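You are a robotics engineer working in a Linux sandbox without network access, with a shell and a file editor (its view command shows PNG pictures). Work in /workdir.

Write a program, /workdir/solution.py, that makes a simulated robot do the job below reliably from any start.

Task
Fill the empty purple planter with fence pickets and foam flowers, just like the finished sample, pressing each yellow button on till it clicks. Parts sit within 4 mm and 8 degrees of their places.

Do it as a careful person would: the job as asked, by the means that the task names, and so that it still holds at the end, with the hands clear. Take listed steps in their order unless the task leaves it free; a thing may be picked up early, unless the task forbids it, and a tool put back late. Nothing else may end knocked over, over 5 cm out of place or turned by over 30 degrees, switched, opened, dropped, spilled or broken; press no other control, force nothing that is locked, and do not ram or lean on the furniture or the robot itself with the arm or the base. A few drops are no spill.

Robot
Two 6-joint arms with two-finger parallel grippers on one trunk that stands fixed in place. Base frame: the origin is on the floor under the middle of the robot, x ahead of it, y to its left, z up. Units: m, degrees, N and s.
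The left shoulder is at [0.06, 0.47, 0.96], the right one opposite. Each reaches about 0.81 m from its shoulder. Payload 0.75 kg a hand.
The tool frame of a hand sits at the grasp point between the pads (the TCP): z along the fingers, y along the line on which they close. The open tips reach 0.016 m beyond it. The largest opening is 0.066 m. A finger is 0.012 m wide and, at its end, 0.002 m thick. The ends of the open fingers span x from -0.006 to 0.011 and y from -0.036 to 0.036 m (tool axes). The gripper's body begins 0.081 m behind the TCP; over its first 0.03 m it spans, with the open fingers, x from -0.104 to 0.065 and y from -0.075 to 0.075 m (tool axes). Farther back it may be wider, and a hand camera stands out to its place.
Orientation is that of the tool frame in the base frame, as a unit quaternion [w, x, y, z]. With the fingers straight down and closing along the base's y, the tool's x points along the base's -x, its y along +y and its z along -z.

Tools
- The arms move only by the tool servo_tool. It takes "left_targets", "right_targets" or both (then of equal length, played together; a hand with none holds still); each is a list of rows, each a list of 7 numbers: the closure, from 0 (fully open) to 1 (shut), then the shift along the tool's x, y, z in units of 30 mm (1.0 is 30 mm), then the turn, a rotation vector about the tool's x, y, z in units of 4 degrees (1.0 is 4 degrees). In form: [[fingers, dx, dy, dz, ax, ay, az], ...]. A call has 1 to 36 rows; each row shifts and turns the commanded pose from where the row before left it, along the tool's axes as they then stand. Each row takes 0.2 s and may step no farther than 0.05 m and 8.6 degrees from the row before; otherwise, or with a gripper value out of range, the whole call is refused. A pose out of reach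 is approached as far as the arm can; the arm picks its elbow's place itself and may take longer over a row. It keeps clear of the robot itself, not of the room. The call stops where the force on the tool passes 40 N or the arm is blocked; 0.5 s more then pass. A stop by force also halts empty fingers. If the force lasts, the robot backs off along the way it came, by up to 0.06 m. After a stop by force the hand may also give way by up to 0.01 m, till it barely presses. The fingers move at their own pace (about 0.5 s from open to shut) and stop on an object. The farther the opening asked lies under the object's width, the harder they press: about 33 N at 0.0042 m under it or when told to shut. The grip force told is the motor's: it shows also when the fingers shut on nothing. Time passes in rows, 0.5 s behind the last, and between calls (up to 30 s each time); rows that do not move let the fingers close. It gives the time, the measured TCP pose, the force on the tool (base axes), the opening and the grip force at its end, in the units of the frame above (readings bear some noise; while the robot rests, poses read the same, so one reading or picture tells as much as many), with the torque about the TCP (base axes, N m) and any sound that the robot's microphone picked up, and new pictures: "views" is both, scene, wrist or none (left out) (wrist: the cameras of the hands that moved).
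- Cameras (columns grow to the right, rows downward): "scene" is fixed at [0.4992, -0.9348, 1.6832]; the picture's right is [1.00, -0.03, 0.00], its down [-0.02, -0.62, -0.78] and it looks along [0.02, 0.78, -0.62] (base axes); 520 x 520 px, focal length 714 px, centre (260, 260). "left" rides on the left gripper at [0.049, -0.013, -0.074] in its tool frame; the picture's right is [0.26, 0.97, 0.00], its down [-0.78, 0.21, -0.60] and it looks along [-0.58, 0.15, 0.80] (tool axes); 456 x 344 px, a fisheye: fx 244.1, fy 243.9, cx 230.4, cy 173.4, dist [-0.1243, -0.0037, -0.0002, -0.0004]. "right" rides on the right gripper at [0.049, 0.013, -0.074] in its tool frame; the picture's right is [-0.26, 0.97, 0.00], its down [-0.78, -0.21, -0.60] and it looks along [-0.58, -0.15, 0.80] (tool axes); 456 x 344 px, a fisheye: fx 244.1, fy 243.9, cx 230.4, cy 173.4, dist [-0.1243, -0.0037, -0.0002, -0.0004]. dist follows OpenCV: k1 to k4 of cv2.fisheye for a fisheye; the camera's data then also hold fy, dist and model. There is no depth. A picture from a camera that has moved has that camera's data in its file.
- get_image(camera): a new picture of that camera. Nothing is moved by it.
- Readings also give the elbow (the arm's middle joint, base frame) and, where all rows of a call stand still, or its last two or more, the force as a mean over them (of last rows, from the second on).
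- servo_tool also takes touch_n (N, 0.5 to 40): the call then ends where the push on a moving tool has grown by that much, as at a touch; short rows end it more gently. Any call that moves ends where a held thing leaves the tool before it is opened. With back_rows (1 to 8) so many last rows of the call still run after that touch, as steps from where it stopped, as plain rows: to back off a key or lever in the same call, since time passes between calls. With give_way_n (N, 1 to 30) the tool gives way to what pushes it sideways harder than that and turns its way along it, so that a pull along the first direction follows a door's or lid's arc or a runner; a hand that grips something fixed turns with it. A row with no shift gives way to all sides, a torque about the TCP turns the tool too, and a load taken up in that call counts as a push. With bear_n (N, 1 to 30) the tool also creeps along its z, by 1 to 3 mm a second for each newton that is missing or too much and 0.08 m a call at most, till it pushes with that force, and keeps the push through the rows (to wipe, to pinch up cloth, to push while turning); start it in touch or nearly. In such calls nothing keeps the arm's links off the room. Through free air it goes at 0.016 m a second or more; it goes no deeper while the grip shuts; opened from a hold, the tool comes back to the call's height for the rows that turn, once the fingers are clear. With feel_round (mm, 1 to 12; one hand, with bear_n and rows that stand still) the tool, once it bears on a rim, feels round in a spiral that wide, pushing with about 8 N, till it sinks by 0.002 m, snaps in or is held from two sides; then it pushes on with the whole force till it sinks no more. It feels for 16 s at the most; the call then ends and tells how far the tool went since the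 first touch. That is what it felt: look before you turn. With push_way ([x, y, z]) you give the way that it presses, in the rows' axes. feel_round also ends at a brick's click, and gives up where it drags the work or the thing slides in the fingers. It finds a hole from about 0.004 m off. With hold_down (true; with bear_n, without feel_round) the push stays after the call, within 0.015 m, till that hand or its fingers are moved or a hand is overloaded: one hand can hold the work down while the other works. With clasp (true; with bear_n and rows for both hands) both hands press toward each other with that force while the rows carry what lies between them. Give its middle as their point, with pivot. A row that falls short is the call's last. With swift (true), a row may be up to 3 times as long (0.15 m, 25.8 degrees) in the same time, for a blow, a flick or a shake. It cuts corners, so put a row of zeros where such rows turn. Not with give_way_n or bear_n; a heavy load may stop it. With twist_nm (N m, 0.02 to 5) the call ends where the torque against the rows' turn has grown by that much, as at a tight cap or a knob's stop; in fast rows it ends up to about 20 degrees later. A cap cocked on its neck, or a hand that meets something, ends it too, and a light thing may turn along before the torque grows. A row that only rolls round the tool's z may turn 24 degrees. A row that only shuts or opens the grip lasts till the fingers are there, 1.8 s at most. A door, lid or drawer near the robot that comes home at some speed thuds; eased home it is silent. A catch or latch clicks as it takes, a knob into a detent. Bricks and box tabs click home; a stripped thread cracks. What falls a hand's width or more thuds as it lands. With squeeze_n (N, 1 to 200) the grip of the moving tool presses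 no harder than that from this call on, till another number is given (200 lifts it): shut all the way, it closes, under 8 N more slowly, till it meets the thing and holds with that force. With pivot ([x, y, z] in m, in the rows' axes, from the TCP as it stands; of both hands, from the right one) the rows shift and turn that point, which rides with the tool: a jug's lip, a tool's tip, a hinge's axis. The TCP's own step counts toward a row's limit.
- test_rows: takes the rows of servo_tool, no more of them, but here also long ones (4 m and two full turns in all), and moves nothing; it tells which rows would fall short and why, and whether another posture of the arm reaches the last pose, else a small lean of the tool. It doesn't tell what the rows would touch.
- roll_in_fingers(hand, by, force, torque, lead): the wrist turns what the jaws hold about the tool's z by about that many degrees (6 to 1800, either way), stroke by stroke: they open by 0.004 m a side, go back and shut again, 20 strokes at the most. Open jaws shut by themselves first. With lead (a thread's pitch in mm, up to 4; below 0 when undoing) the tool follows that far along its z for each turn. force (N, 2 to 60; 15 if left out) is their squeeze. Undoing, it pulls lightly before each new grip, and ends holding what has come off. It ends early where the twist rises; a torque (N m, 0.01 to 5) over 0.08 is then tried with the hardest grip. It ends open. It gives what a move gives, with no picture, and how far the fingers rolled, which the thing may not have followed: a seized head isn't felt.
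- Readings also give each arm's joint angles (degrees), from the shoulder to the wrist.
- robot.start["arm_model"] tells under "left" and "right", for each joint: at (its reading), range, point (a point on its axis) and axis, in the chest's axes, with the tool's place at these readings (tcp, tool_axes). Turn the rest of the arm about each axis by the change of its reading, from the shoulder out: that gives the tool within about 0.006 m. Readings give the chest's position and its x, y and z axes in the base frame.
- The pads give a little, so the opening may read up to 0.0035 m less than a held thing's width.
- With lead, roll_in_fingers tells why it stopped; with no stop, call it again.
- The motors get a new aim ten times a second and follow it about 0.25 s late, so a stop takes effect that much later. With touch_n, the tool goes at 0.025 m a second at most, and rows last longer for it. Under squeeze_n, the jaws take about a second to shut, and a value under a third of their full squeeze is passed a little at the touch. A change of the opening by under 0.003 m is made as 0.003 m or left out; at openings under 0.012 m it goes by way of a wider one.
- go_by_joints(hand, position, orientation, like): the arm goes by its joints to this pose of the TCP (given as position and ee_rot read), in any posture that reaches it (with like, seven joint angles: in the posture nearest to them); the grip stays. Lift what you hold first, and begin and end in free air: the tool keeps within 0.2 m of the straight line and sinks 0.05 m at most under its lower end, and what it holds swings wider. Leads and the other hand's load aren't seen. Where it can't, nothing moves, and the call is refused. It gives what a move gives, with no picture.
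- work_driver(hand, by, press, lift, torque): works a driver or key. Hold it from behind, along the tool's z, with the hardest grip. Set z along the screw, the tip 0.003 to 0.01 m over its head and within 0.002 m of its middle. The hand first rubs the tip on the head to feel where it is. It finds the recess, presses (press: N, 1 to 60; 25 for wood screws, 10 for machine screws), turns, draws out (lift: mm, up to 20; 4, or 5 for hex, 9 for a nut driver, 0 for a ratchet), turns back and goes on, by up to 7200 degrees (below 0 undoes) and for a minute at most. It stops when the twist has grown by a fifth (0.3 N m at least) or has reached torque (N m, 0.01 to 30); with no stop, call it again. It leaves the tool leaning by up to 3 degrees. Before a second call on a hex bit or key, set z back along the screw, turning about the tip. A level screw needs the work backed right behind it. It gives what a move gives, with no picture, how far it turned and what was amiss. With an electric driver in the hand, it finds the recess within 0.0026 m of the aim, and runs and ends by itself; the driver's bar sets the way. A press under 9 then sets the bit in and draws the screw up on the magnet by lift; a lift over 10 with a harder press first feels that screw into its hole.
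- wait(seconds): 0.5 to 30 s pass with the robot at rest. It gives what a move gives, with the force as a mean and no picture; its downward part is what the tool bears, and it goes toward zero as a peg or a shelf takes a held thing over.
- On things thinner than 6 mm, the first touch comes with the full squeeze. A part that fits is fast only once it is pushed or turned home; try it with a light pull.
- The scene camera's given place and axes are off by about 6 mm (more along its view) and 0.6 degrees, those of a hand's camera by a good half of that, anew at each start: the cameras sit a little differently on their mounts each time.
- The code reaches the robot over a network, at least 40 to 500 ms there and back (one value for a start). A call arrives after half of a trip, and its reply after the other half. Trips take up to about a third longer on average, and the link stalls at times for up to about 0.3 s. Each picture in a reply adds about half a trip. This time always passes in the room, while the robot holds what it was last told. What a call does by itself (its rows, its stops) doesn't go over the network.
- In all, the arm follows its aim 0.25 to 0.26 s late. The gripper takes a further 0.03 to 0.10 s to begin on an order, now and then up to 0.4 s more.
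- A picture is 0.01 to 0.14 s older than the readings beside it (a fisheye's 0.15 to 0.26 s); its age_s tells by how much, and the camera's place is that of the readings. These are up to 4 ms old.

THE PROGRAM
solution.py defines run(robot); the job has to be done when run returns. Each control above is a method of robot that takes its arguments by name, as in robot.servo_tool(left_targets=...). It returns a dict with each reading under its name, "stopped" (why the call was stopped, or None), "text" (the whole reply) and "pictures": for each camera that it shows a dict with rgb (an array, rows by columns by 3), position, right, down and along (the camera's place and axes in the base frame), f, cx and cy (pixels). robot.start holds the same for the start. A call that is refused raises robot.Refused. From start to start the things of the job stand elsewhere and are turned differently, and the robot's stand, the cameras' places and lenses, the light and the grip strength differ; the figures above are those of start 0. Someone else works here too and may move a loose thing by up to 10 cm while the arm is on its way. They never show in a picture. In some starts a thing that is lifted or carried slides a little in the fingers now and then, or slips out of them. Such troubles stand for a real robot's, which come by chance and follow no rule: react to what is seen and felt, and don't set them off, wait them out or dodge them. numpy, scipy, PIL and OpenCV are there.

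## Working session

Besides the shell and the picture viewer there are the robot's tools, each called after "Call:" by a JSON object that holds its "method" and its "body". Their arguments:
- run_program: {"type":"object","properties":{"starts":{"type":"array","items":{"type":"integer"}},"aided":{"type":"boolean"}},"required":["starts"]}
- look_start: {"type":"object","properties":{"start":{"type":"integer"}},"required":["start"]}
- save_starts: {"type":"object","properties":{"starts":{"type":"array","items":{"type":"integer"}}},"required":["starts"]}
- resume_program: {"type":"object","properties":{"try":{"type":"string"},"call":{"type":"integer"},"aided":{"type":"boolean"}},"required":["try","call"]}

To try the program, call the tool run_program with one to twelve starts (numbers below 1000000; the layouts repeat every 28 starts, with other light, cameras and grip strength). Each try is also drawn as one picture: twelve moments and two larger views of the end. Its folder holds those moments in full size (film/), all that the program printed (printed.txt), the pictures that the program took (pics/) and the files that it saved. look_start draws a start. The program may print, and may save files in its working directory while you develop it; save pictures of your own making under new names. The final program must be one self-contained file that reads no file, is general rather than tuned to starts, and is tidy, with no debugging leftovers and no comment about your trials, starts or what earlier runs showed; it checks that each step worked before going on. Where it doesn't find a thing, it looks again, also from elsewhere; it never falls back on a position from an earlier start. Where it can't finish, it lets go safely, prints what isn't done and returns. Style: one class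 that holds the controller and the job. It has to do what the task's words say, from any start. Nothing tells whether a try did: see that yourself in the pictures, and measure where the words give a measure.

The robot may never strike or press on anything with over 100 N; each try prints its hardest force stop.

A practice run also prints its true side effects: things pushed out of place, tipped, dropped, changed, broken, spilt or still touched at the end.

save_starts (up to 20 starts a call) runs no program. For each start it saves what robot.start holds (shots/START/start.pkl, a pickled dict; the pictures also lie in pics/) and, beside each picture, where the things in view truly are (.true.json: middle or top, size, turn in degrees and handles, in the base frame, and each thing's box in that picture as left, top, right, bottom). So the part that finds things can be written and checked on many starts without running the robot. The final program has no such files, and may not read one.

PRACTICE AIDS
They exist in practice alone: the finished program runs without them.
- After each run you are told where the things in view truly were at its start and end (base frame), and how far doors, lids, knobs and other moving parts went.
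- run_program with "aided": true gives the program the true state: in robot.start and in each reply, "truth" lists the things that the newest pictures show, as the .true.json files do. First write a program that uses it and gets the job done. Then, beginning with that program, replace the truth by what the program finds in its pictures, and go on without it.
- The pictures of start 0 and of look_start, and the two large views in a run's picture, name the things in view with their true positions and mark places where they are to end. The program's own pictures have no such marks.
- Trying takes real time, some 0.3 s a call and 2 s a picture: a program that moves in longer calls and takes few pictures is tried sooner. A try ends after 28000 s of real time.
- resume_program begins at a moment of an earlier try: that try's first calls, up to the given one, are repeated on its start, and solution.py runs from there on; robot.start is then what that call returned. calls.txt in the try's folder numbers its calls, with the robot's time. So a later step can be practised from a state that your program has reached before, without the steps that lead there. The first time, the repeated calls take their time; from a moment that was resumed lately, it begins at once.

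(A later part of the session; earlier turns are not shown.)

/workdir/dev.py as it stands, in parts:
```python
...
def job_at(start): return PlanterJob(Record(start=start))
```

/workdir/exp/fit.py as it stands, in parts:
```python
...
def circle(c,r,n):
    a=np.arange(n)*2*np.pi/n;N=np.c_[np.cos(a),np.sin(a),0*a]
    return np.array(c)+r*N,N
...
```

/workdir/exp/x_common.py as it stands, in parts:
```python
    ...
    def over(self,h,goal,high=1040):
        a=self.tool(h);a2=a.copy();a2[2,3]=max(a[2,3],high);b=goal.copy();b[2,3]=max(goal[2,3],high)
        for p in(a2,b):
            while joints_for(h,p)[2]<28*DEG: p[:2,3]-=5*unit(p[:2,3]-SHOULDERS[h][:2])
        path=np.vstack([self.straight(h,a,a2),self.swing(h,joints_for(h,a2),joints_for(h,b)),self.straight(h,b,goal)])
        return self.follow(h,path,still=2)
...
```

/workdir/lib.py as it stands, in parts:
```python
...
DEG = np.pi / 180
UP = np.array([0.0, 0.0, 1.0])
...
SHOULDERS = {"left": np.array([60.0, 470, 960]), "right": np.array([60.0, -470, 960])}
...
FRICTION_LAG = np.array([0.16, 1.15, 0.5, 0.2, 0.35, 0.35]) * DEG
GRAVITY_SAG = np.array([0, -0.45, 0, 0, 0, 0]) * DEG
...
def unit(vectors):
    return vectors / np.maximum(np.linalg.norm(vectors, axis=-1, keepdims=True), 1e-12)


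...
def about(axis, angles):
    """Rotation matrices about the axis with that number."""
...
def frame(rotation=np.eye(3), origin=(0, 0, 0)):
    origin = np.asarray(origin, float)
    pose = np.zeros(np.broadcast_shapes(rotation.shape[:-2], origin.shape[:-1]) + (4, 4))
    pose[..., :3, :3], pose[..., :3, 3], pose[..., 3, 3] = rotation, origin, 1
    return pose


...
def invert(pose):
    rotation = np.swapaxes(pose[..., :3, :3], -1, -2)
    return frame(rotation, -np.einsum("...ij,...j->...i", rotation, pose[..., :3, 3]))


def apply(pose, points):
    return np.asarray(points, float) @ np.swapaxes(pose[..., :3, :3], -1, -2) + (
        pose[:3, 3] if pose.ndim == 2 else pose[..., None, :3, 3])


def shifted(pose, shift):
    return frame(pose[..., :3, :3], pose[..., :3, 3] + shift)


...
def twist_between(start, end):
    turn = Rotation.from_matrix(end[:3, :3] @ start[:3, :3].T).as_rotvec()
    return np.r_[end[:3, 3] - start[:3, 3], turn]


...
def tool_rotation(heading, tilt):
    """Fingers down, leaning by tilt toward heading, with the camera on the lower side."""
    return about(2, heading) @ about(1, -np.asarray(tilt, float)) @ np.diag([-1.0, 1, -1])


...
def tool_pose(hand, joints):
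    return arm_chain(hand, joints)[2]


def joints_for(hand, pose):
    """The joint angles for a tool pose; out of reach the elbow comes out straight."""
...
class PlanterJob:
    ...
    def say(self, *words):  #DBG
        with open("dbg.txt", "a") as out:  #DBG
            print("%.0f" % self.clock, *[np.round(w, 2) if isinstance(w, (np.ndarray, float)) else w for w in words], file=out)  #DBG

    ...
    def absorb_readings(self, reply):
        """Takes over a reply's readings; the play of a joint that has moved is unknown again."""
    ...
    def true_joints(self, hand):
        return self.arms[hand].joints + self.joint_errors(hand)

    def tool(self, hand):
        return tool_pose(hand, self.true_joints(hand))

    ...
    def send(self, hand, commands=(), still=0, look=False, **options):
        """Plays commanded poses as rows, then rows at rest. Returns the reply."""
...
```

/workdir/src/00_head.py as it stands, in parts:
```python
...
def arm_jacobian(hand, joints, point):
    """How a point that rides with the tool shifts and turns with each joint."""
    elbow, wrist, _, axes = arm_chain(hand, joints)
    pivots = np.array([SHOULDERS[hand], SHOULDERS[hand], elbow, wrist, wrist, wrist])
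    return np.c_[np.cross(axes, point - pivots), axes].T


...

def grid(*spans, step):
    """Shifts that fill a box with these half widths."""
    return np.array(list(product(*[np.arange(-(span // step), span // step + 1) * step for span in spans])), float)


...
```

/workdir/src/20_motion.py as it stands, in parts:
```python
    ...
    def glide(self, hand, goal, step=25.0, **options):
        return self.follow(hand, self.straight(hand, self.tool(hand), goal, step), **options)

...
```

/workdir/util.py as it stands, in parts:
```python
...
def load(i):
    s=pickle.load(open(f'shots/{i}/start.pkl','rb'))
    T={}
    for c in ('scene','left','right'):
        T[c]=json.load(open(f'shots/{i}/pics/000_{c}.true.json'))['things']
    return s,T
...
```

```bash
cd /workdir; cat src/10_class.py; cat src/20_motion.py
```

```text
class PlanterJob:
    """The controller and the job."""

    # Where the estimated quantities sit in the state vector.
    OFFSETS = {"left": slice(0, 6), "right": slice(6, 12)}
    PLAY = {"left": slice(12, 18), "right": slice(18, 24)}
    MOUNT = {"left": slice(24, 30), "right": slice(30, 36), "scene": slice(36, 42)}
    PLACE = {"planter": slice(42, 45), "holder": slice(45, 48), "sample": slice(48, 51)}
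    PLAY_SPREAD = np.array([0.04, 0.06, 0.06, 0.12, 0.12, 0.12]) * DEG

    def __init__(self, robot):
        self.robot = robot
        self.state = np.zeros(51)
        self.cov = np.diag(np.r_[np.full(12, 2 * DEG), self.PLAY_SPREAD, self.PLAY_SPREAD,
                                 [4.0] * 3, [0.35 * DEG] * 3, [4.0] * 3, [0.35 * DEG] * 3,
                                 [8.0] * 3, [0.7 * DEG] * 3, [60, 60, 1] * 3] ** 2)
        self.racks, self.parts, self.arms = {}, [], {}
        self.log = []  #DBG
        self.clock = 0  #DBG
        for hand in HANDS:
            pose = self.read_pose(robot.start, hand)
            mount = invert(pose) @ self.given_pose(robot.start["pictures"][hand])
            self.arms[hand] = Record(joints=None, command=pose, mount=mount, closure=0.0, held=None,
                                     bias=GRAVITY_SAG.copy(), sense=np.zeros(6))
        self.absorb_readings(robot.start)

    def say(self, *words):  #DBG
        with open("dbg.txt", "a") as out:  #DBG
            print("%.0f" % self.clock, *[np.round(w, 2) if isinstance(w, (np.ndarray, float)) else w for w in words], file=out)  #DBG

    # ------------------------------------------------------------ readings

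    @staticmethod
    def read_pose(reply, hand):
        rotation = Rotation.from_quat(np.roll(reply[hand + "_ee_rot"], -1)).as_matrix()
        return frame(rotation, np.array(reply[hand + "_position"]) * 1000)

    @staticmethod
    def given_pose(picture):
        left, _, right = np.linalg.svd(np.array([picture["right"], picture["down"], picture["along"]], float).T)
        return frame(left @ right, np.array(picture["position"]) * 1000)

    def absorb_readings(self, reply):
        """Takes over a reply's readings; the play of a joint that has moved is unknown again."""
        self.clock = reply["t"]  #DBG
        for hand, arm in self.arms.items():
            joints = np.delete(reply[hand + "_joint angles"], 2) * DEG * JOINT_SIGNS[hand]
            pose = tool_pose(hand, joints)
            weights = np.r_[[10.0] * 3, [1e3] * 3]
            system = np.vstack([arm_jacobian(hand, joints, pose[:3, 3]) * weights[:, None], np.eye(6) * 2e3])
            misfit = np.r_[twist_between(pose, self.read_pose(reply, hand)) * weights, np.zeros(6)]
            joints = joints + np.linalg.lstsq(system, misfit, rcond=None)[0]
            if arm.joints is not None:
                play, kept = self.PLAY[hand], np.exp(-abs(joints - arm.joints) / (3 * DEG))
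                self.state[play] *= kept
                self.cov[play] *= kept[:, None]
                self.cov[:, play] *= kept
                self.cov[play, play] += np.diag((1 - kept ** 2) * self.PLAY_SPREAD ** 2)
            arm.joints, arm.opening = joints, reply[hand + "_opening"] * 1000
            arm.force = np.array(reply.get(hand + "_mean force", reply[hand + "_force"]))

    def joint_errors(self, hand):
        return self.state[self.OFFSETS[hand]] + self.state[self.PLAY[hand]]

    def true_joints(self, hand):
        return self.arms[hand].joints + self.joint_errors(hand)

    def tool(self, hand):
        return tool_pose(hand, self.true_joints(hand))

    def pose_of(self, thing):
        """A rack's or part's pose in the base frame; a part rides with its hand, rack or stem."""
        if thing.kind in RACKS:
            x, y, yaw = self.state[self.PLACE[thing.name]]
            return flat_pose(x, y, TABLE + RACKS[thing.kind].size[2], yaw)
        return self.carrier_pose(thing.carrier) @ thing.pose

    def carrier_pose(self, carrier):
        return np.eye(4) if carrier is None else self.tool(carrier) if carrier in HANDS else self.pose_of(carrier)

    def set_pose(self, part, pose, carrier):
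        part.carrier, part.pose = carrier, invert(self.carrier_pose(carrier)) @ pose

    # ------------------------------------------------------------ calibration

    def make_view(self, camera, picture):
        view = Record(camera=camera, rgb=picture["rgb"].astype(np.float32), maps={}, given=self.given_pose(picture),
                      focal=np.array([picture["f"], picture.get("fy", picture["f"])]),
                      centre=np.array([picture["cx"], picture["cy"]]),
                      dist=picture["dist"] if picture.get("model") == "fisheye" else None)
        if camera in HANDS:
            view.joints, view.opening = self.arms[camera].joints, self.arms[camera].opening
        self.place_camera(view)
        return view

    def place_camera(self, view):
        correction = self.state[self.MOUNT[view.camera]]
        if view.camera in HANDS:
            view.tool = tool_pose(view.camera, view.joints + self.joint_errors(view.camera))
            view.pose = view.tool @ nudged(self.arms[view.camera].mount, correction)
        else:
            view.tool, view.pose = np.eye(4), nudged(view.given, correction)

    def sensitivity(self, view, rack):
        """A rack's pose (or with None the fingers') and how it seems to move with the state."""
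        pose = view.tool if rack is None else self.pose_of(rack)
        axes, lever = view.tool[:3, :3], pose[:3, 3] - view.pose[:3, 3]
        jacobian = np.zeros((6, len(self.state)))
        jacobian[:, self.MOUNT[view.camera]] = -np.block([[axes, np.cross(axes.T, lever).T], [0 * axes, axes]])
        if rack is not None:
            jacobian[:, self.PLACE[rack.name]] = np.eye(6)[:, [0, 1, 5]]
            if view.camera in HANDS:
                joints = view.joints + self.joint_errors(view.camera)
                moves = -arm_jacobian(view.camera, joints, pose[:3, 3])
                jacobian[:, self.OFFSETS[view.camera]] = jacobian[:, self.PLAY[view.camera]] = moves
        return pose, jacobian

    def learn(self, view, rack, fit, prior):
        """An iterated Kalman update by a fitted pose; False if that contradicts what is known."""
        seen, axes, before = invert(view.pose) @ fit.pose, view.pose[:3, :3], self.state.copy()
        noise = np.linalg.inv(fit.information + np.linalg.inv(prior) / 4) + spread(0.15, 0.08)
        distance = np.linalg.norm(seen[:3, 3])
        noise[:3, :3] += np.outer(axes @ seen[:3, 3], axes @ seen[:3, 3]) * (0.0015 + 6e-6 * distance) ** 2
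        for _ in range(4):
            pose, jacobian = self.sensitivity(view, rack)
            surprise = twist_between(pose, view.pose @ seen) + jacobian @ (self.state - before)
            inverse = np.linalg.inv(jacobian @ self.cov @ jacobian.T + noise)
            gain = self.cov @ jacobian.T @ inverse
            self.state = before + gain @ surprise
            self.place_camera(view)
        fit.chi, fit.surprise = surprise @ inverse @ surprise, surprise  #DBG
        if surprise @ inverse @ surprise > 45:
            self.state = before
            self.place_camera(view)
            return False
        self.cov -= gain @ jacobian @ self.cov
        self.cov = (self.cov + self.cov.T) / 2
        return True

    def loosen(self, rack, shift, turn):
        """Allows for a rack having moved by about that many millimetres and degrees."""
        place = self.PLACE[rack.name]
        self.cov[place, place] += np.diag([shift, shift, turn * DEG]) ** 2

    def expectation(self, view, rack):
        """A rack's expected pose and a generous covariance for fitting it."""
        pose, jacobian = self.sensitivity(view, rack)
        return pose, 4 * jacobian @ self.cov @ jacobian.T + spread(2, 1)

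    def calibrate_mount(self, view):
        """Finds where a hand's camera truly sits from the fingers in its picture."""
        pose, prior = self.expectation(view, None)
        start, _ = best_shift(view, "fingers", pose, grid(9, 9, 9, step=1) @ pose[:3, :3].T)
        fit = fit_edges(view, "fingers", start, prior, expected=pose)
        return fit.share > 0.6 and self.learn(view, None, fit, prior)

    def screens(self, view, *left_out):
        """The outlines of the parts and fingers that may hide something else in a view."""
        pieces = []
        for part in self.parts:
            if part.pose is not None and not any(part is other for other in left_out):
                pose = self.pose_of(part)
                pieces += [apply(pose, piece) for piece in pieces_of(part.kind, part.sunk)]
        pieces = [piece for piece in pieces if in_picture(view, project(view, piece), -30).any()]
        if view.camera in HANDS:
            pieces += [apply(view.tool, piece) for piece in finger_pieces(view.opening)]
        return silhouettes(view, pieces)

    def track(self, view, rack):
        """Refines the calibration and a rack's place; None if the view shows too little of the rack."""
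        pose, prior = self.expectation(view, rack)
        if in_picture(view, project(view, apply(pose, pieces_of(rack.kind)[0]))).mean() < 0.2:
            return None
        fit = fit_edges(view, rack.kind, pose, prior, self.screens(view), reaches=(7, 4, 3, 2))
        self.last_fit = fit  #DBG
        if fit.count < 50:
            return None
        if fit.share < 0.75:
            return False
        if self.learn(view, rack, fit, prior):
            return True
        self.loosen(rack, 4, 2)
        return self.learn(view, rack, fit, prior)

    def rack_candidates(self, view, kind):
        """Fits a rack to each patch of its colour, the best fit first."""
        mask = cv2.morphologyEx(np.uint8(colour_map(view, colour_of(kind)) > 0.5), cv2.MORPH_OPEN, np.ones((2, 2)))
        count, labels = cv2.connectedComponents(cv2.morphologyEx(mask, cv2.MORPH_CLOSE, np.ones((5, 5))))
        height, fits = TABLE + RACKS[kind].size[2], []
        prior = spread((20, 20, 20 if view.camera in HANDS else 8), (3, 3, 15))
        screens = self.screens(view, *self.parts)
        for label in range(1, count):
            pixels = np.argwhere(labels == label)[:, ::-1]
            if len(pixels) < 200:
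                continue
            points = on_plane(view, pixels, height - 5)[:, :2]
            middle, sides, angle = cv2.minAreaRect(np.float32(points))
            if not (self.in_work_area(middle) and 70 < max(sides) < 330 and min(sides) > 25):
                continue
            yaw = (angle + 90 * (sides[1] > sides[0])) * DEG
            shifts = grid(20 + abs(max(sides) - 185) / 2, 20 + abs(min(sides) - 75) / 2, 0, step=4)
            flips = []
            for flip in (0, np.pi) if markings_of(kind) else (0,):
                tries = [best_shift(view, kind, flat_pose(*middle, height, turn), shifts @ about(2, turn).T)
                         for turn in yaw + flip + np.arange(-16, 17, 4) * DEG]
                start = max(tries, key=lambda found: found[1])[0]
                flips.append(fit_edges(view, kind, start, prior, screens, reaches=(7, 5, 3, 2, 2)))
            fits.append(max(flips, key=lambda fit: fit.share))
            fits[-1].prior = prior
        return sorted((fit for fit in fits if fit.count >= 40), key=lambda fit: -fit.share)

    @staticmethod
    def in_work_area(point):
        return 150 < point[0] < 720 and -450 < point[1] < 560

    def adopt(self, view, name, fit):
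        """Takes a fit for the rack of that name, wherever that was believed to be."""
        place, state, cov = self.PLACE[name], self.state.copy(), self.cov.copy()
        rack = self.racks.get(name) or Record(name=name, kind="holder" if name == "holder" else "planter")
        self.state[place] = *fit.pose[:2, 3], yaw_of(fit.pose)
        self.cov[place] = self.cov[:, place] = 0
        self.loosen(rack, 60, 30)
        if self.learn(view, rack, fit, fit.prior):
            self.racks[name] = rack
            return True
        self.state, self.cov = state, cov
        self.place_camera(view)
        return False

    # ------------------------------------------------------------ motion

    def send(self, hand, commands=(), still=0, look=False, **options):
        """Plays commanded poses as rows, then rows at rest. Returns the reply."""
        arm, rows = self.arms[hand], []
        for pose in commands:
            step = twist_between(np.eye(4), invert(arm.command) @ pose)
            count = int(max(np.linalg.norm(step[:3]) / 48, np.linalg.norm(step[3:]) / (8.3 * DEG))) + 1
            for share in np.arange(count) / count:
                shift = spin(step[3:] * share).T @ step[:3] / count
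                rows.append([arm.closure, *shift / 30, *step[3:] / count / (4 * DEG)])
            arm.command = pose
        rows = np.array(rows + [[arm.closure] + [0] * 6] * (still + 2 * look), float).tolist()
        for first in range(0, len(rows), 36):
            views = "wrist" if look and first + 36 >= len(rows) else "none"
            reply = self.robot.servo_tool(**{hand + "_targets": rows[first:first + 36]}, views=views, **options)
            self.absorb_readings(reply)
            self.log.append(dict(reply, hand=hand, command=arm.command, sense=arm.sense.copy(), options=options, state=self.state.copy()))  #DBG
            notes = [line for line in reply["text"].split("\n") if not line.startswith(("left_", "right_", "chest", "t:", "stops so", "left joints", "right joints"))]  #DBG
            if notes:  #DBG
                self.say("   >>", *notes)  #DBG
            if "commanded pose is now the measured" in reply["text"]:
                arm.command = tool_pose(hand, arm.joints)
                arm.bias, arm.sense = GRAVITY_SAG.copy(), np.zeros(6)
            if reply["stopped"]:
                break
        return reply

    def follow(self, hand, path, learn=True, **options):
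        """Moves through true joint angles, leading each joint by what its friction holds it back."""
        arm, errors = self.arms[hand], self.joint_errors(hand)
        reached, moved, commands = self.true_joints(hand), np.zeros(6, bool), []
        aim = joints_for(hand, arm.command)
        for joints in path:
            going = abs(joints - reached) > 0.04 * DEG
            arm.sense = np.where(going, np.sign(joints - reached), arm.sense)
            reached, moved = np.where(going, joints, reached), moved | going
            aim = np.where(going, joints - errors + arm.bias + arm.sense * FRICTION_LAG, aim)
            commands.append(tool_pose(hand, aim))
        reply = self.send(hand, commands, **options)
        if learn and not reply["stopped"]:
            bias = np.clip(aim - arm.joints - arm.sense * FRICTION_LAG, -2 * DEG, 2 * DEG)
            arm.bias = np.where(moved, arm.bias + 0.8 * (bias - arm.bias), arm.bias)
        return reply

    def straight(self, hand, start, end, step=25.0):
        """Joint angles along a straight move of the tool."""
        twist = twist_between(start, end)
        count = int(max(np.linalg.norm(twist[:3]) / step, np.linalg.norm(twist[3:]) / (6 * DEG))) + 1
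        return joints_for(hand, np.array([nudged(start, twist * (row + 1) / count) for row in range(count)]))

    def glide(self, hand, goal, step=25.0, **options):
        return self.follow(hand, self.straight(hand, self.tool(hand), goal, step), **options)

    def settle(self, hand, goal, point=(0, 0, TIP_Z), tolerance=0.7, tries=4):
        """Corrects the pose till a point in the tool frame is near where it has to be."""
        for attempt in range(tries + 1):
            miss = apply(self.tool(hand), point) - apply(goal, point)
            self.say("  settle", miss, (self.true_joints(hand) - joints_for(hand, goal)) / DEG, self.arms[hand].bias / DEG)  #DBG
            if np.linalg.norm(miss * (1, 1, 0.6)) < tolerance or attempt == tries:
                return miss
            self.follow(hand, [joints_for(hand, goal)], still=1)

    @staticmethod
    def swing(hand, start, end):
        """Joint angles along a move in which all joints turn evenly."""
        poses = tool_pose(hand, np.linspace(start, end, 9))
        twists = np.array([twist_between(*pair) for pair in zip(poses, poses[1:])])
        shift, turn = np.linalg.norm(twists.reshape(-1, 2, 3), axis=2).sum(0)
        return np.linspace(start, end, int(max(shift / 32, turn / (6.5 * DEG), abs(end - start).max() / (9 * DEG))) + 2)[1:]

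    def grip(self, hand, opening, **options):
        self.arms[hand].closure = float(np.clip(1 - opening / FULL_OPENING, 0, 1))
        return self.send(hand, still=3, **options)

    def picture(self, camera):
        """A new view from a camera at rest, calibrated on the racks that it shows."""
        reply = self.robot.get_image(camera=camera)
        self.log.append(dict(self.log[-1] if self.log else self.robot.start, **reply))  #DBG
        view = self.make_view(camera, reply["pictures"][camera])
        view.tracked = {}
        for name, rack in self.racks.items():
            self.last_fit = None  #DBG
            view.tracked[name] = self.track(view, rack)
            if self.last_fit is not None:  #DBG
                self.say("  track", camera, name, view.tracked[name], self.last_fit.share, self.last_fit.count, getattr(self.last_fit, "chi", ""), getattr(self.last_fit, "surprise", np.zeros(6)) * np.r_[1, 1, 1, [1 / DEG] * 3])  #DBG
        self.log[-1].update(view_pose=view.pose, camera=camera, state=self.state.copy(), parts=[(p.kind, self.pose_of(p), p.sunk) for p in self.parts if p.pose is not None])  #DBG
        return view
```

```bash
cd /workdir; cat exp/x_common.py exp/x2.py; cat an12.py; cat build.py; cat dev.py; cat show.py; ls runs
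```

```text
    def truth_setup(self):
        T={}
        for t in self.robot.start['truth']: T.setdefault(t['name'],[]).append(t)
        self.T=T
        for name,key in(('planter','doll planter'),('holder','stick holder'),('sample','sample planter')):
            if key not in T or name=='sample': continue
            t=T[key][0];self.racks[name]=Record(name=name,kind='holder' if name=='holder' else 'planter')
            p=self.PLACE[name];self.state[p]=t['centre'][0]*1e3,t['centre'][1]*1e3,t['yaw']*DEG
            self.cov[p,p]=np.diag([1,1,.5*DEG] if name!='sample' else [10,10,DEG])**2
        H=self.racks['holder']
        for x,k in zip(SLOT_X,('tall','short','short','tall')):
            self.parts.append(Record(kind=k+' picket',carrier=H,pose=frame(about(0,4*DEG),(x,20.5,-16)),sunk=16))
        for x,k in zip(HOLE_X,('short','medium','tall')):
            self.parts.append(Record(kind=k+' stem',carrier=H,pose=frame(origin=(x,-22,-19)),sunk=19))
        for h in HANDS:
            v=self.make_view(h,self.robot.start['pictures'][h]);self.say('mount',self.calibrate_mount(v),self.state[self.MOUNT[h]])
    def over(self,h,goal,high=1040):
        a=self.tool(h);a2=a.copy();a2[2,3]=max(a[2,3],high);b=goal.copy();b[2,3]=max(goal[2,3],high)
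        for p in(a2,b):
            while joints_for(h,p)[2]<28*DEG: p[:2,3]-=5*unit(p[:2,3]-SHOULDERS[h][:2])
        path=np.vstack([self.straight(h,a,a2),self.swing(h,joints_for(h,a2),joints_for(h,b)),self.straight(h,b,goal)])
        return self.follow(h,path,still=2)
    def first(self,h,name):
        P=self.pose_of(self.racks[name])
        d=P[:2,3]-SHOULDERS[h][:2];hd=np.arctan2(d[1],d[0])
        for k,(dh,t,z) in enumerate(((0,10,1010),(.6,15,990),(-.6,15,980))):
            R=tool_rotation(hd+dh,t*DEG);g=frame(R,np.r_[P[:2,3]+R[:2,0]*70,z])
            while joints_for(h,g)[2]<30*DEG: g[:2,3]-=5*unit(d)
            self.over(h,g,z)
            if k==0 and name=='planter':
                R,self.racks=self.racks,{};v=self.picture(h);self.racks=R;v.tracked={name:False}
            else: v=self.picture(h)
            if not v.tracked[name]:
                F=self.rack_candidates(v,self.racks[name].kind);F=[f for f in F if np.linalg.norm(f.pose[:2,3]-P[:2,3])<60]
                self.say('refind',[f.share for f in F],F and F[0].share>.85 and self.learn(v,self.racks[name],F[0],F[0].prior))
            self.calibrate_mount(v)
        self.say('offsets',self.state[self.OFFSETS[h]]/DEG)
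    def refit(self,v,part,prior):
        f=fit_edges(v,part.kind,self.pose_of(part),prior,self.screens(v,part),part.sunk,reaches=(8,5,3,2))
        self.say(' fit',part.kind,f.share,f.count,twist_between(self.pose_of(part),f.pose)*np.r_[1,1,1,[1/DEG]*3])
        if f.share>.5: self.set_pose(part,f.pose,part.carrier)
        return f
    def truth(self,*names):
        self.say('  truth',[(t['name'],t['centre'],t['yaw'],t['tilt'],t['foot_top_z']) for t in self.log[-1].get('truth',[]) if any(n in t['name'] for n in names)])
def run(robot):
    j=PlanterJob(robot)
    try: experiment(j)
    except Exception: traceback.print_exc()
    pickle.dump(j.log,open('log.pkl','wb'))
def experiment(j):
    h='left'
    g=frame(tool_rotation(-50*DEG,15*DEG),(400,90,950))
    j.over(h,g,1000)
    j.say(j.arms[h].joints/DEG)
    def tag(t): j.log[-1]['tag']=t
    c0=j.arms[h].command.copy()
    for ax in range(6):
        amp=(.5,.5,.5,.1*DEG,.1*DEG,.1*DEG)[ax]
        for k in list(range(1,15))+list(range(13,-1,-1)):
            tw=np.zeros(6);tw[ax]=amp*k
            j.send(h,[c0@nudged(np.eye(4),tw)],still=1);tag('ax%d'%ax)
    q0=joints_for(h,c0)
    for jn in(0,3,4):
        for k in list(range(1,13))+list(range(11,-1,-1)):
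            q=q0.copy();q[jn]+=k*.1*DEG
            j.send(h,[tool_pose(h,q)],still=1);tag('q%d'%jn)
from dev import *
import matplotlib; matplotlib.use('Agg'); import matplotlib.pyplot as plt
run=glob.glob('runs/%s*'%sys.argv[1])[0];L=pickle.load(open(run+'/log.pkl','rb'))
s,_=util.load(int(run.split('start')[1])%28);j=job_at(s);Q=[];C=[];Tq=[];tags=[]
for o in L:
    if 'view_pose' in o or 'tag' not in o: continue
    j.absorb_readings(o);h=o['hand'];q=j.arms[h].joints;Q.append(q/DEG);C.append(joints_for(h,o['command'])/DEG);tags.append(o['tag'])
Q=np.array(Q);C=np.array(C);print(Q[0])
fig,A=plt.subplots(6,1,figsize=(18,13))
for k in range(6):
    A[k].plot(C[:,k]-C[0,k],'r.-');A[k].plot(Q[:,k]-C[0,k],'b.-');A[k].grid()
    for i in range(1,len(tags)):
        if tags[i]!=tags[i-1]: A[k].axvline(i-.5,c='k');A[0].text(i,0,tags[i])
plt.tight_layout();plt.savefig('v/a.png',dpi=100)
import sys,glob,re
args=sys.argv[1:]
final='final' in args;extra=[a for a in args if a.endswith('.py')]
files=sorted(glob.glob('/workdir/src/[0-9]*.py'))
if extra: files=[f for f in files if not f.endswith('99_run.py')]
s=''.join(open(f).read() for f in files+extra)
if final: s=''.join(l for l in s.splitlines(True) if '#DBG' not in l)
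open('/workdir/solution.py','w').write(s);compile(s,'solution.py','exec');print(len(s.splitlines()),'lines')
import glob,pickle,json,sys,os,time
import numpy as np,cv2,util
np.set_printoptions(precision=2,suppress=True,linewidth=200)
def source(extra=()):
    return ''.join(open(f).read() for f in sorted(glob.glob('/workdir/src/[0-9]*.py'))+list(extra))
open('/workdir/lib.py','w').write(source())
from lib import *
PlanterJob.say=lambda self,*w:print(*[np.round(x,2) if isinstance(x,(np.ndarray,float)) else x for x in w])
def draw(view,items,scale=2,gamma=.75,crop=None):
    """items: (kind,pose,sunk) or fit"""
    im=cv2.resize((255*(view.rgb[...,::-1]/255.)**gamma).astype(np.uint8),None,fx=scale,fy=scale,interpolation=cv2.INTER_CUBIC)
    def dot(p,c):
        x,y=np.round((p+.5)*scale-.5).astype(int)
        if 0<=x<im.shape[1] and 0<=y<im.shape[0]: cv2.circle(im,(int(x),int(y)),1 if scale>2 else 0,c,-1) if scale!=2 else cv2.rectangle(im,(int(x),int(y)),(int(x)+1,int(y)+1),c,-1)
    for it in items:
        if isinstance(it,tuple):
            for p in project(view,edge_points(view,*it)[0]): dot(p,(0,255,255))
        elif hasattr(it,'dbg'):
            t,seen,m,e=it.dbg
            for p,s,k in zip(t,seen,m): dot(p,(0,255,0) if k else (0,0,255) if s else (255,0,255))
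    if crop is not None:
        x0,y0,x1,y1=[int(max(0,c)*scale) for c in crop];im=im[y0:y1,x0:x1]
    return im
def job_at(start): return PlanterJob(Record(start=start))
"""show.py run t0 t1 [cols scale overlay cams]"""
from dev import *
run=glob.glob('runs/%s*'%sys.argv[1])[0];t0,t1=float(sys.argv[2]),float(sys.argv[3])
opt=dict(a.split('=') for a in sys.argv[4:])
L=pickle.load(open(run+'/log.pkl','rb'));ims=[];lab=[]
for n,o in enumerate(L):
    if 'view_pose' not in o or not t0<=o['t']<=t1: continue
    c=o['camera']
    if c[0] not in opt.get('cam','lrs'): continue
    p=o['pictures'][c]
    v=Record(camera=c,rgb=p['rgb'].astype(np.float32),focal=np.array([p['f'],p.get('fy',p['f'])]),centre=np.array([p['cx'],p['cy']]),dist=p.get('dist') if c!='scene' else None,pose=o['view_pose'])
    its=[]
    if opt.get('o','1')=='1':
        its=list(o['parts'])
        for name,k in(('planter','planter'),('holder','holder'),('sample','planter')):
            x,y,a=o['state'][PlanterJob.PLACE[name]];its.append((k,flat_pose(x,y,TABLE+RACKS[k].size[2],a),0))
    crop=[float(x) for x in opt['crop'].split(',')] if 'crop' in opt else None
    ims.append(draw(v,its,int(opt.get('s',1)),crop=crop));lab.append('%d t%.0f'%(n,o['t']))
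k=int(opt.get('every',1));ims=ims[::k][:int(opt.get('n',12))];lab=lab[::k]
util.montage(ims,int(opt.get('c',4)),'v/a.png',labels=lab);print(len(ims))
003_start17
004_start12
005_start12
005_start21
006_start9
007_start0
008_start4
009_start4
010_start4
```

```bash
cd /workdir; cat > an12.py <<'E'
from dev import *
run=glob.glob('runs/%s*'%sys.argv[1])[0];L=pickle.load(open(run+'/log.pkl','rb'))
s,_=util.load(int(run.split('start')[1])%28);j=job_at(s);Q=[];C=[];Tq=[];tags=[]
for o in L:
    if 'view_pose' in o or 'tag' not in o: continue
    j.absorb_readings(o);h=o['hand'];q=j.arms[h].joints;Q.append(q/DEG);C.append(joints_for(h,o['command'])/DEG);tags.append(o['tag'])
Q=np.array(Q);C=np.array(C);print(Q[0])
def plot(rows,tags,W=1700,H=190):
    im=np.full((H*len(rows),W,3),255,np.uint8)
    for k,ser in enumerate(rows):
        lo=min(s.min() for s in ser);hi=max(s.max() for s in ser);n=len(ser[0])
        Y=lambda v:int(k*H+H-10-(v-lo)/(hi-lo+1e-9)*(H-20))
        for g in np.arange(np.ceil(lo*2)/2,hi,.5):
            cv2.line(im,(0,Y(g)),(W,Y(g)),(220,220,220));cv2.putText(im,'%.1f'%g,(0,Y(g)),0,.4,(0,0,0))
        for s,c in zip(ser,((0,0,255),(255,0,0),(0,150,0))):
            P=[(int(30+i*(W-40)/n),Y(v)) for i,v in enumerate(s)]
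            for a,b in zip(P,P[1:]): cv2.line(im,a,b,c);cv2.circle(im,a,1,c)
        cv2.line(im,(0,k*H),(W,k*H),(0,0,0))
        for i in range(n):
            if i==0 or tags[i]!=tags[i-1]:
                x=int(30+i*(W-40)/n);cv2.line(im,(x,0),(x,len(im)),(0,0,0));cv2.putText(im,tags[i],(x+3,12),0,.5,(0,0,0))
    cv2.imwrite('v/a.png',im)
plot([(C[:,k]-C[0,k],Q[:,k]-C[0,k]) for k in range(6)],tags)
E
python3 an12.py 010
```

```text
[-48.2   21.87  82.45  -0.6   60.85   2.4 ]
```

View /workdir/v/a.png

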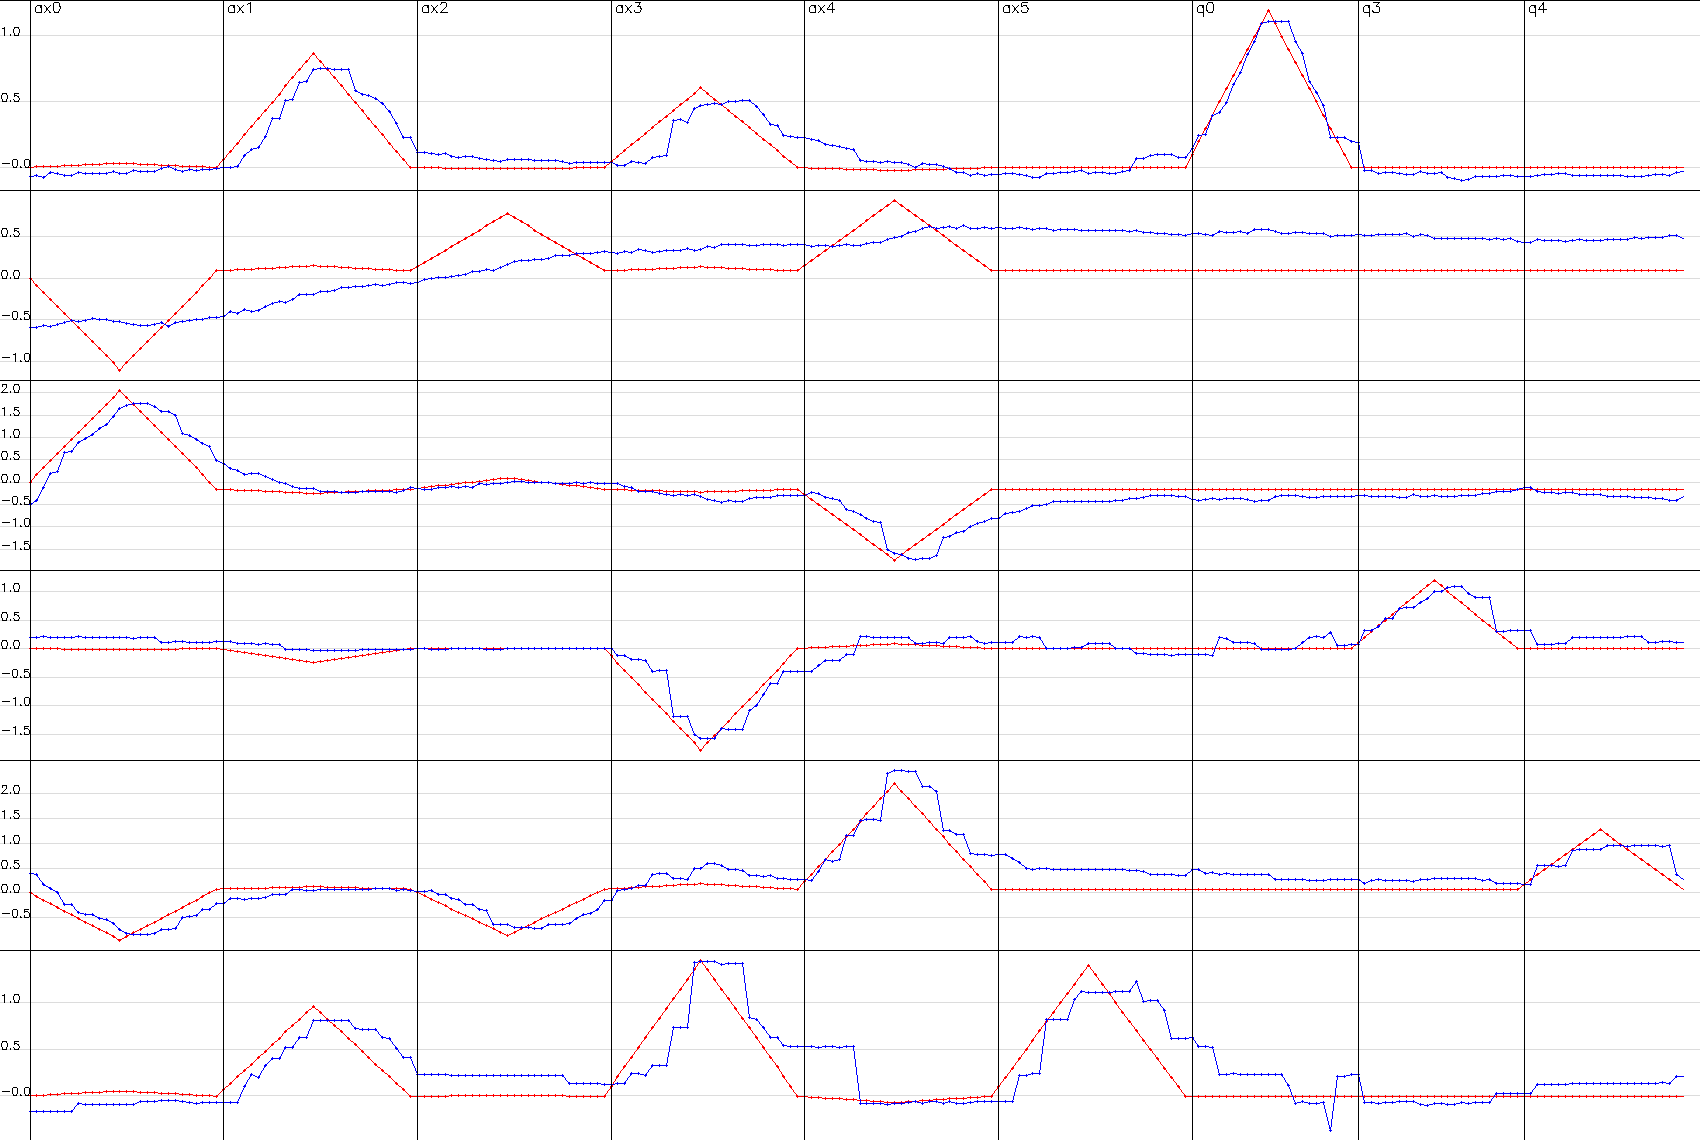

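```bash
cd /workdir; cat > exp/x3.py <<'E'
def experiment(j):
    h='left'
    for hd,t,p,roll in((-50,15,(400,90,920),0),(-50,32,(490,-10,930),0),(10,30,(380,120,920),0),(-50,0,(400,130,900),90)):
        g=frame(tool_rotation(hd*DEG,t*DEG)@about(2,roll*DEG),p)
        j.over(h,g,1000)
        q=joints_for(h,g);foot=apply(invert(g),g[:3,3]-70*UP)
        sense=np.where(joints_for(h,shifted(g,-5*UP))>=q,1,-1)
        j.say('pose',q/DEG,(joints_for(h,shifted(g,-10*UP))-q)/DEG)
        for mode in 'AB':
            c=tool_pose(h,q+GRAVITY_SAG+sense*FRICTION_LAG);out=[]
            for k in range(8):
                above=shifted(c,5*UP)
                back=tool_pose(h,joints_for(h,above)-sense*(2*FRICTION_LAG+.25*DEG))
                if mode=='A': j.send(h,[back,back,above,c],still=1)
                else:
                    back=frame(c[:3,:3],c[:3,3]+25*UP+5*np.cross(UP,unit(g[:3,3]-SHOULDERS[h])))
                    j.send(h,[back,back,shifted(c,12*UP),shifted(c,5*UP),c],still=1)
                miss=apply(j.tool(h),foot)-apply(g,foot);out.append(miss)
                if k in(0,1,4): c=shifted(c,-miss)
            j.say(mode,' | '.join('%.1f %.1f %.1f'%tuple(m) for m in out),twist_between(g,j.tool(h))[3:]/DEG)
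            out=[]
            for k in range(5):
                c=shifted(c,-2*UP);j.send(h,[c],still=1);out.append(apply(j.tool(h),foot)-apply(g,foot))
            j.say('   down',' | '.join('%.1f %.1f %.1f'%tuple(m) for m in out))
E
python3 build.py exp/x_common.py exp/x3.py
```

```text
839 lines
```

Call:
{"method": "run_program", "body": {"starts": [4], "aided": true}}

```text
start 4: the program ran to its end; ended at 175 s after 108 calls; force stops 0; side effects: none; picture: runs/011_start4/film.png
truly, at the start (base frame, m): doll planter middle [0.386, 0.08, 0.778], turned -95.0 degrees; short fence picket middle [0.481, -0.157, 0.816], turned -83.0 degrees; tall fence picket middle [0.485, -0.202, 0.828], turned -83.0 degrees; tall fence picket middle [0.469, -0.068, 0.828], turned -83.0 degrees; short fence picket middle [0.475, -0.113, 0.816], turned -83.0 degrees; medium flower stem middle [0.439, -0.14, 0.81], turned -83.0 degrees; foam blossom middle [0.281, 0.08, 0.764], turned 162.0 degrees; tall flower stem middle [0.446, -0.194, 0.823], turned -83.0 degrees; foam blossom middle [0.438, 0.245, 0.764], turned 155.0 degrees; short flower stem middle [0.433, -0.085, 0.799], turned -83.0 degrees; foam blossom middle [0.239, 0.204, 0.764], turned 71.0 degrees; flower button middle [0.311, -0.043, 0.766], turned -44.0 degrees; flower button middle [0.499, 0.181, 0.766], turned 103.0 degrees; flower button middle [0.371, -0.066, 0.766], turned 89.0 degrees; stick holder middle [0.461, -0.137, 0.771], turned -83.0 degrees; sample planter middle [0.437, 0.4, 0.829], turned -97.0 degrees
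truly, at the end (base frame, m): doll planter middle [0.386, 0.08, 0.778], turned -95.0 degrees; short fence picket middle [0.481, -0.157, 0.816], turned -83.0 degrees; tall fence picket middle [0.485, -0.202, 0.828], turned -83.0 degrees; tall fence picket middle [0.469, -0.068, 0.828], turned -83.0 degrees; short fence picket middle [0.475, -0.113, 0.816], turned -83.0 degrees; medium flower stem middle [0.439, -0.14, 0.81], turned -83.0 degrees; foam blossom middle [0.281, 0.08, 0.764], turned 162.0 degrees; tall flower stem middle [0.446, -0.194, 0.823], turned -83.0 degrees; foam blossom middle [0.438, 0.245, 0.764], turned 155.0 degrees; short flower stem middle [0.433, -0.085, 0.799], turned -83.0 degrees; foam blossom middle [0.239, 0.204, 0.764], turned 71.0 degrees; flower button middle [0.311, -0.043, 0.766], turned -44.0 degrees; flower button middle [0.499, 0.181, 0.766], turned 103.0 degrees; flower button middle [0.371, -0.066, 0.766], turned 89.0 degrees; glue dish middle [0.57, 0.105, 0.771], turned -90.0 degrees; punch catch drawer middle [0.572, 0.235, 0.769], slid to 0.0 (shut 0.0, open 0.062)
truly, parts that move: glue gun trigger slides from 0 (shut) to 10 (open) mm: -0 at the start, -0 to -0 on the way, -0 at the end; punch catch drawer slides from 0 (shut) to 62 (open) mm: 0 at the start, 0 to 0 on the way, 0 at the end; punch ram slides from 0 (shut) to 22 (open) mm: 22 at the start, 22 to 22 on the way, 22 at the end
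```

```bash
cd /workdir; cat runs/011*/dbg.txt
```

```text
4 pose [-47.97  23.53  85.58  -0.63  55.9    2.31] [ 0.    0.66  0.96 -0.01 -1.62  0.02]
17 A 1.0 0.1 -0.7 | -1.2 0.2 -2.0 | -1.7 0.8 -0.7 | -0.5 1.1 0.3 | -0.4 0.5 1.5 | 0.5 0.4 -0.4 | -0.7 0.1 -0.8 | -0.4 0.1 0.2 [ 0.14  0.3  -0.24]
22    down -0.0 -0.4 -2.3 | -0.2 -0.1 -3.9 | -0.2 0.0 -5.7 | -0.0 -0.1 -8.0 | 0.3 -0.4 -9.6
37 B -0.4 3.0 -8.5 | -0.5 0.5 -1.6 | 0.5 0.7 0.8 | 0.0 -1.0 2.5 | -0.1 -2.1 2.9 | 1.3 -0.1 0.4 | 0.8 1.2 -0.7 | -0.4 0.9 -1.5 [ 0.79  0.77 -0.34]
43    down -0.1 0.5 -1.7 | 0.1 0.1 -2.7 | -0.3 0.7 -4.4 | 0.3 0.1 -4.7 | 0.5 0.1 -6.1
46 pose [-47.78  41.1   57.97  -1.56  48.96   2.91] [ 0.    0.44  1.14 -0.04 -1.58  0.06]
60 A -1.3 0.2 -7.1 | 0.3 -0.6 1.3 | -0.3 1.4 -2.6 | -0.4 0.1 -0.6 | -1.1 2.0 -2.1 | -0.4 -1.4 5.6 | 1.2 -2.8 4.4 | -0.7 -1.3 -0.5 [ 0.78  0.6  -0.27]
65    down -0.3 -1.5 -1.8 | 0.4 -1.8 -2.2 | 0.2 -1.2 -4.5 | 0.7 -1.2 -5.2 | 1.0 -1.5 -5.6
80 B 1.0 2.5 -10.6 | -1.1 0.9 -3.6 | -0.7 -0.1 0.8 | -1.2 -1.8 2.7 | -0.7 -0.4 1.7 | 1.3 -0.9 3.9 | 0.8 -1.4 3.4 | -0.6 -1.6 1.5 [ 0.76  0.75 -0.29]
85    down -0.4 -1.9 1.1 | -0.0 -2.3 0.4 | 0.3 -2.8 0.2 | 0.2 -2.3 -1.8 | 0.6 -2.9 -2.0
90 pose [-58.89  19.82  95.64  33.51  57.67 -85.47] [ 0.    0.83  0.8   0.59 -1.36 -1.08]
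103 A -0.3 0.3 -0.9 | -0.5 0.4 -0.4 | 0.7 -0.2 -0.5 | 0.9 -1.0 0.4 | -0.7 -1.7 0.4 | 1.1 0.5 0.9 | 1.9 -0.1 -0.3 | 1.3 -0.4 0.1 [-0.02 -0.25  0.06]
108    down 1.8 0.2 -1.3 | 2.4 1.3 -3.9 | 2.3 1.9 -5.7 | 2.0 1.2 -7.0 | 2.0 0.9 -9.0
123 B 1.1 1.6 -2.4 | -0.2 -0.1 -0.9 | 0.5 0.1 0.9 | -0.3 -0.5 0.8 | 0.6 -2.6 3.6 | -1.3 1.7 -3.1 | -1.0 0.9 -1.9 | -0.1 2.1 -2.5 [0.36 0.2  0.3 ]
129    down -0.1 1.6 -3.3 | -0.0 1.0 -4.5 | -0.7 0.7 -6.7 | -0.6 0.4 -8.9 | -1.2 1.2 -11.2
136 pose [-45.    28.6   79.86   0.    71.54  95.  ] [ 0.    0.66  0.9   0.   -1.56  0.  ]
150 A 0.5 0.3 -1.2 | -0.8 -1.7 -1.5 | 0.6 0.6 2.0 | 0.8 1.2 2.5 | 0.8 1.1 1.1 | 0.2 -0.6 1.6 | -0.6 -0.7 -0.9 | 0.0 -1.8 1.1 [-0.18 -0.05 -0.15]
155    down -0.6 -0.8 -2.0 | -0.6 -0.9 -3.0 | -0.5 -0.9 -4.9 | -0.7 -0.6 -7.3 | -0.5 -0.6 -8.3
170 B 1.2 0.3 -2.3 | 0.6 0.3 -1.8 | -1.6 0.4 -1.8 | -1.3 0.7 -2.8 | -0.5 -0.2 -1.0 | -0.4 0.8 -0.4 | 0.1 0.7 -0.7 | -1.0 0.1 -0.6 [ 0.44  0.33 -0.32]
175    down -1.0 -0.2 -1.6 | -1.0 -0.4 -2.6 | -0.7 -0.1 -3.6 | -0.3 -0.6 -4.0 | -0.1 -1.2 -5.5
```

```bash
cd /workdir; python3 - <<'E'
import re
s=open('src/20_motion.py').read()
a=s.index('    def settle(');b=s.index('    @staticmethod\n    def swing')
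s=s[:a]+'''    def inch(self, hand, point, target, weights=(1, 1, 0.4), **options):
        """One small shift of the command that is meant to bring a point of the tool to a target.

        A joint follows its command only once that leads it by more than its friction."""
        arm, joints, here = self.arms[hand], self.true_joints(hand), apply(self.tool(hand), point)
        lead = joints_for(hand, arm.command) - arm.joints - GRAVITY_SAG
        ahead, behind = np.maximum(self.KF * FRICTION_LAG - lead, 0), np.minimum(-self.KF * FRICTION_LAG - lead, 0)
        to_joints = np.linalg.inv(arm_jacobian(hand, arm.joints, arm.command[:3, 3]))[:, :3]
        to_point, best = arm_jacobian(hand, joints, here)[:3], target - here
        for span in (8, 2, 0.5):
            shifts = best + grid(5, 5, 5, step=1) * span / 5
            steps = shifts @ to_joints.T
            misses = here + (steps - np.clip(steps, behind, ahead)) @ to_point.T - target
            costs = np.sum((misses * weights) ** 2, 1) + 0.004 * np.sum((shifts - target + here) ** 2, 1)
            best = shifts[np.argmin(costs)]
        arm.sense = np.clip((lead + to_joints @ best) / FRICTION_LAG, -1, 1)
        return self.send(hand, [shifted(arm.command, best)], **options)

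    def settle(self, hand, point, target, tolerance=0.4, tries=10):
        """Inches on till a point of the tool is near its target; returns what is missing."""
        for attempt in range(tries + 1):
            miss = apply(self.tool(hand), point) - target
            self.trace.append(miss)  #DBG
            if np.linalg.norm(miss * (1, 1, 0.35)) < tolerance or attempt == tries:
                return miss
            self.inch(hand, point, target)

'''+s[b:]
open('src/20_motion.py','w').write(s)
s=open('src/00_head.py').read()
s=s.replace('def grid(*spans, step):','@lru_cache(50)\ndef grid(*spans, step):')
open('src/00_head.py','w').write(s)
E
cat > exp/x3.py <<'E'
def experiment(j):
    h='left'
    for hd,t,p,roll in((-50,15,(400,90,920),0),(-50,32,(490,-10,930),0),(10,30,(380,120,920),0),(-50,0,(400,130,900),90)):
        g=frame(tool_rotation(hd*DEG,t*DEG)@about(2,roll*DEG),p)
        j.over(h,g,1000);j.say('pose')
        for j.KF in(0,.5,.8):
          for rep in range(2):
            j.glide(h,shifted(g,np.r_[np.random.randn(2)*5,30]));j.glide(h,g)
            foot=apply(invert(g),g[:3,3]-70*UP);T=apply(g,foot);j.trace=[]
            j.settle(h,foot,T)
            out=[]
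            for k in range(3):
                j.inch(h,foot,T-(k+1)*2*UP);out.append(apply(j.tool(h),foot)-T)
            j.say(j.KF,' '.join('%.1f/%.1f'%(np.hypot(*m[:2]),m[2]) for m in j.trace),'  down',' '.join('%.1f/%.1f'%(np.hypot(*m[:2]),m[2]) for m in out))
E
python3 build.py exp/x_common.py exp/x3.py
```

```text
848 lines
```

Call:
{"method": "run_program", "body": {"starts": [4], "aided": true}}

```text
start 4: the program ran to its end; ended at 258 s after 268 calls; force stops 0; side effects: none; picture: runs/012_start4/film.png
truly, at the start (base frame, m): doll planter middle [0.386, 0.08, 0.778], turned -95.0 degrees; short fence picket middle [0.481, -0.157, 0.816], turned -83.0 degrees; tall fence picket middle [0.485, -0.202, 0.828], turned -83.0 degrees; tall fence picket middle [0.469, -0.068, 0.828], turned -83.0 degrees; short fence picket middle [0.475, -0.113, 0.816], turned -83.0 degrees; medium flower stem middle [0.439, -0.14, 0.81], turned -83.0 degrees; foam blossom middle [0.281, 0.08, 0.764], turned 162.0 degrees; tall flower stem middle [0.446, -0.194, 0.823], turned -83.0 degrees; foam blossom middle [0.438, 0.245, 0.764], turned 155.0 degrees; short flower stem middle [0.433, -0.085, 0.799], turned -83.0 degrees; foam blossom middle [0.239, 0.204, 0.764], turned 71.0 degrees; flower button middle [0.311, -0.043, 0.766], turned -44.0 degrees; flower button middle [0.499, 0.181, 0.766], turned 103.0 degrees; flower button middle [0.371, -0.066, 0.766], turned 89.0 degrees; stick holder middle [0.461, -0.137, 0.771], turned -83.0 degrees; sample planter middle [0.437, 0.4, 0.829], turned -97.0 degrees
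truly, at the end (base frame, m): doll planter middle [0.386, 0.08, 0.778], turned -95.0 degrees; short fence picket middle [0.481, -0.157, 0.816], turned -83.0 degrees; tall fence picket middle [0.485, -0.202, 0.828], turned -83.0 degrees; tall fence picket middle [0.469, -0.068, 0.828], turned -83.0 degrees; short fence picket middle [0.475, -0.113, 0.816], turned -83.0 degrees; medium flower stem middle [0.439, -0.14, 0.81], turned -83.0 degrees; foam blossom middle [0.281, 0.08, 0.764], turned 162.0 degrees; tall flower stem middle [0.446, -0.194, 0.823], turned -83.0 degrees; foam blossom middle [0.438, 0.245, 0.764], turned 155.0 degrees; short flower stem middle [0.433, -0.085, 0.799], turned -83.0 degrees; foam blossom middle [0.239, 0.204, 0.764], turned 71.0 degrees; flower button middle [0.311, -0.043, 0.766], turned -44.0 degrees; flower button middle [0.499, 0.181, 0.766], turned 103.0 degrees; flower button middle [0.371, -0.066, 0.766], turned 89.0 degrees; glue dish middle [0.57, 0.105, 0.771], turned -90.0 degrees; punch catch drawer middle [0.572, 0.235, 0.769], slid to 0.0 (shut 0.0, open 0.062)
truly, parts that move: punch lever turns from 0 (shut) to 20 (open) degrees: -0 at the start, -0 to -0 on the way, -0 at the end; glue gun trigger slides from 0 (shut) to 10 (open) mm: -0 at the start, -0 to -0 on the way, -0 at the end; punch catch drawer slides from 0 (shut) to 62 (open) mm: 0 at the start, 0 to 0 on the way, 0 at the end; punch ram slides from 0 (shut) to 22 (open) mm: 22 at the start, 22 to 22 on the way, 22 at the end
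```

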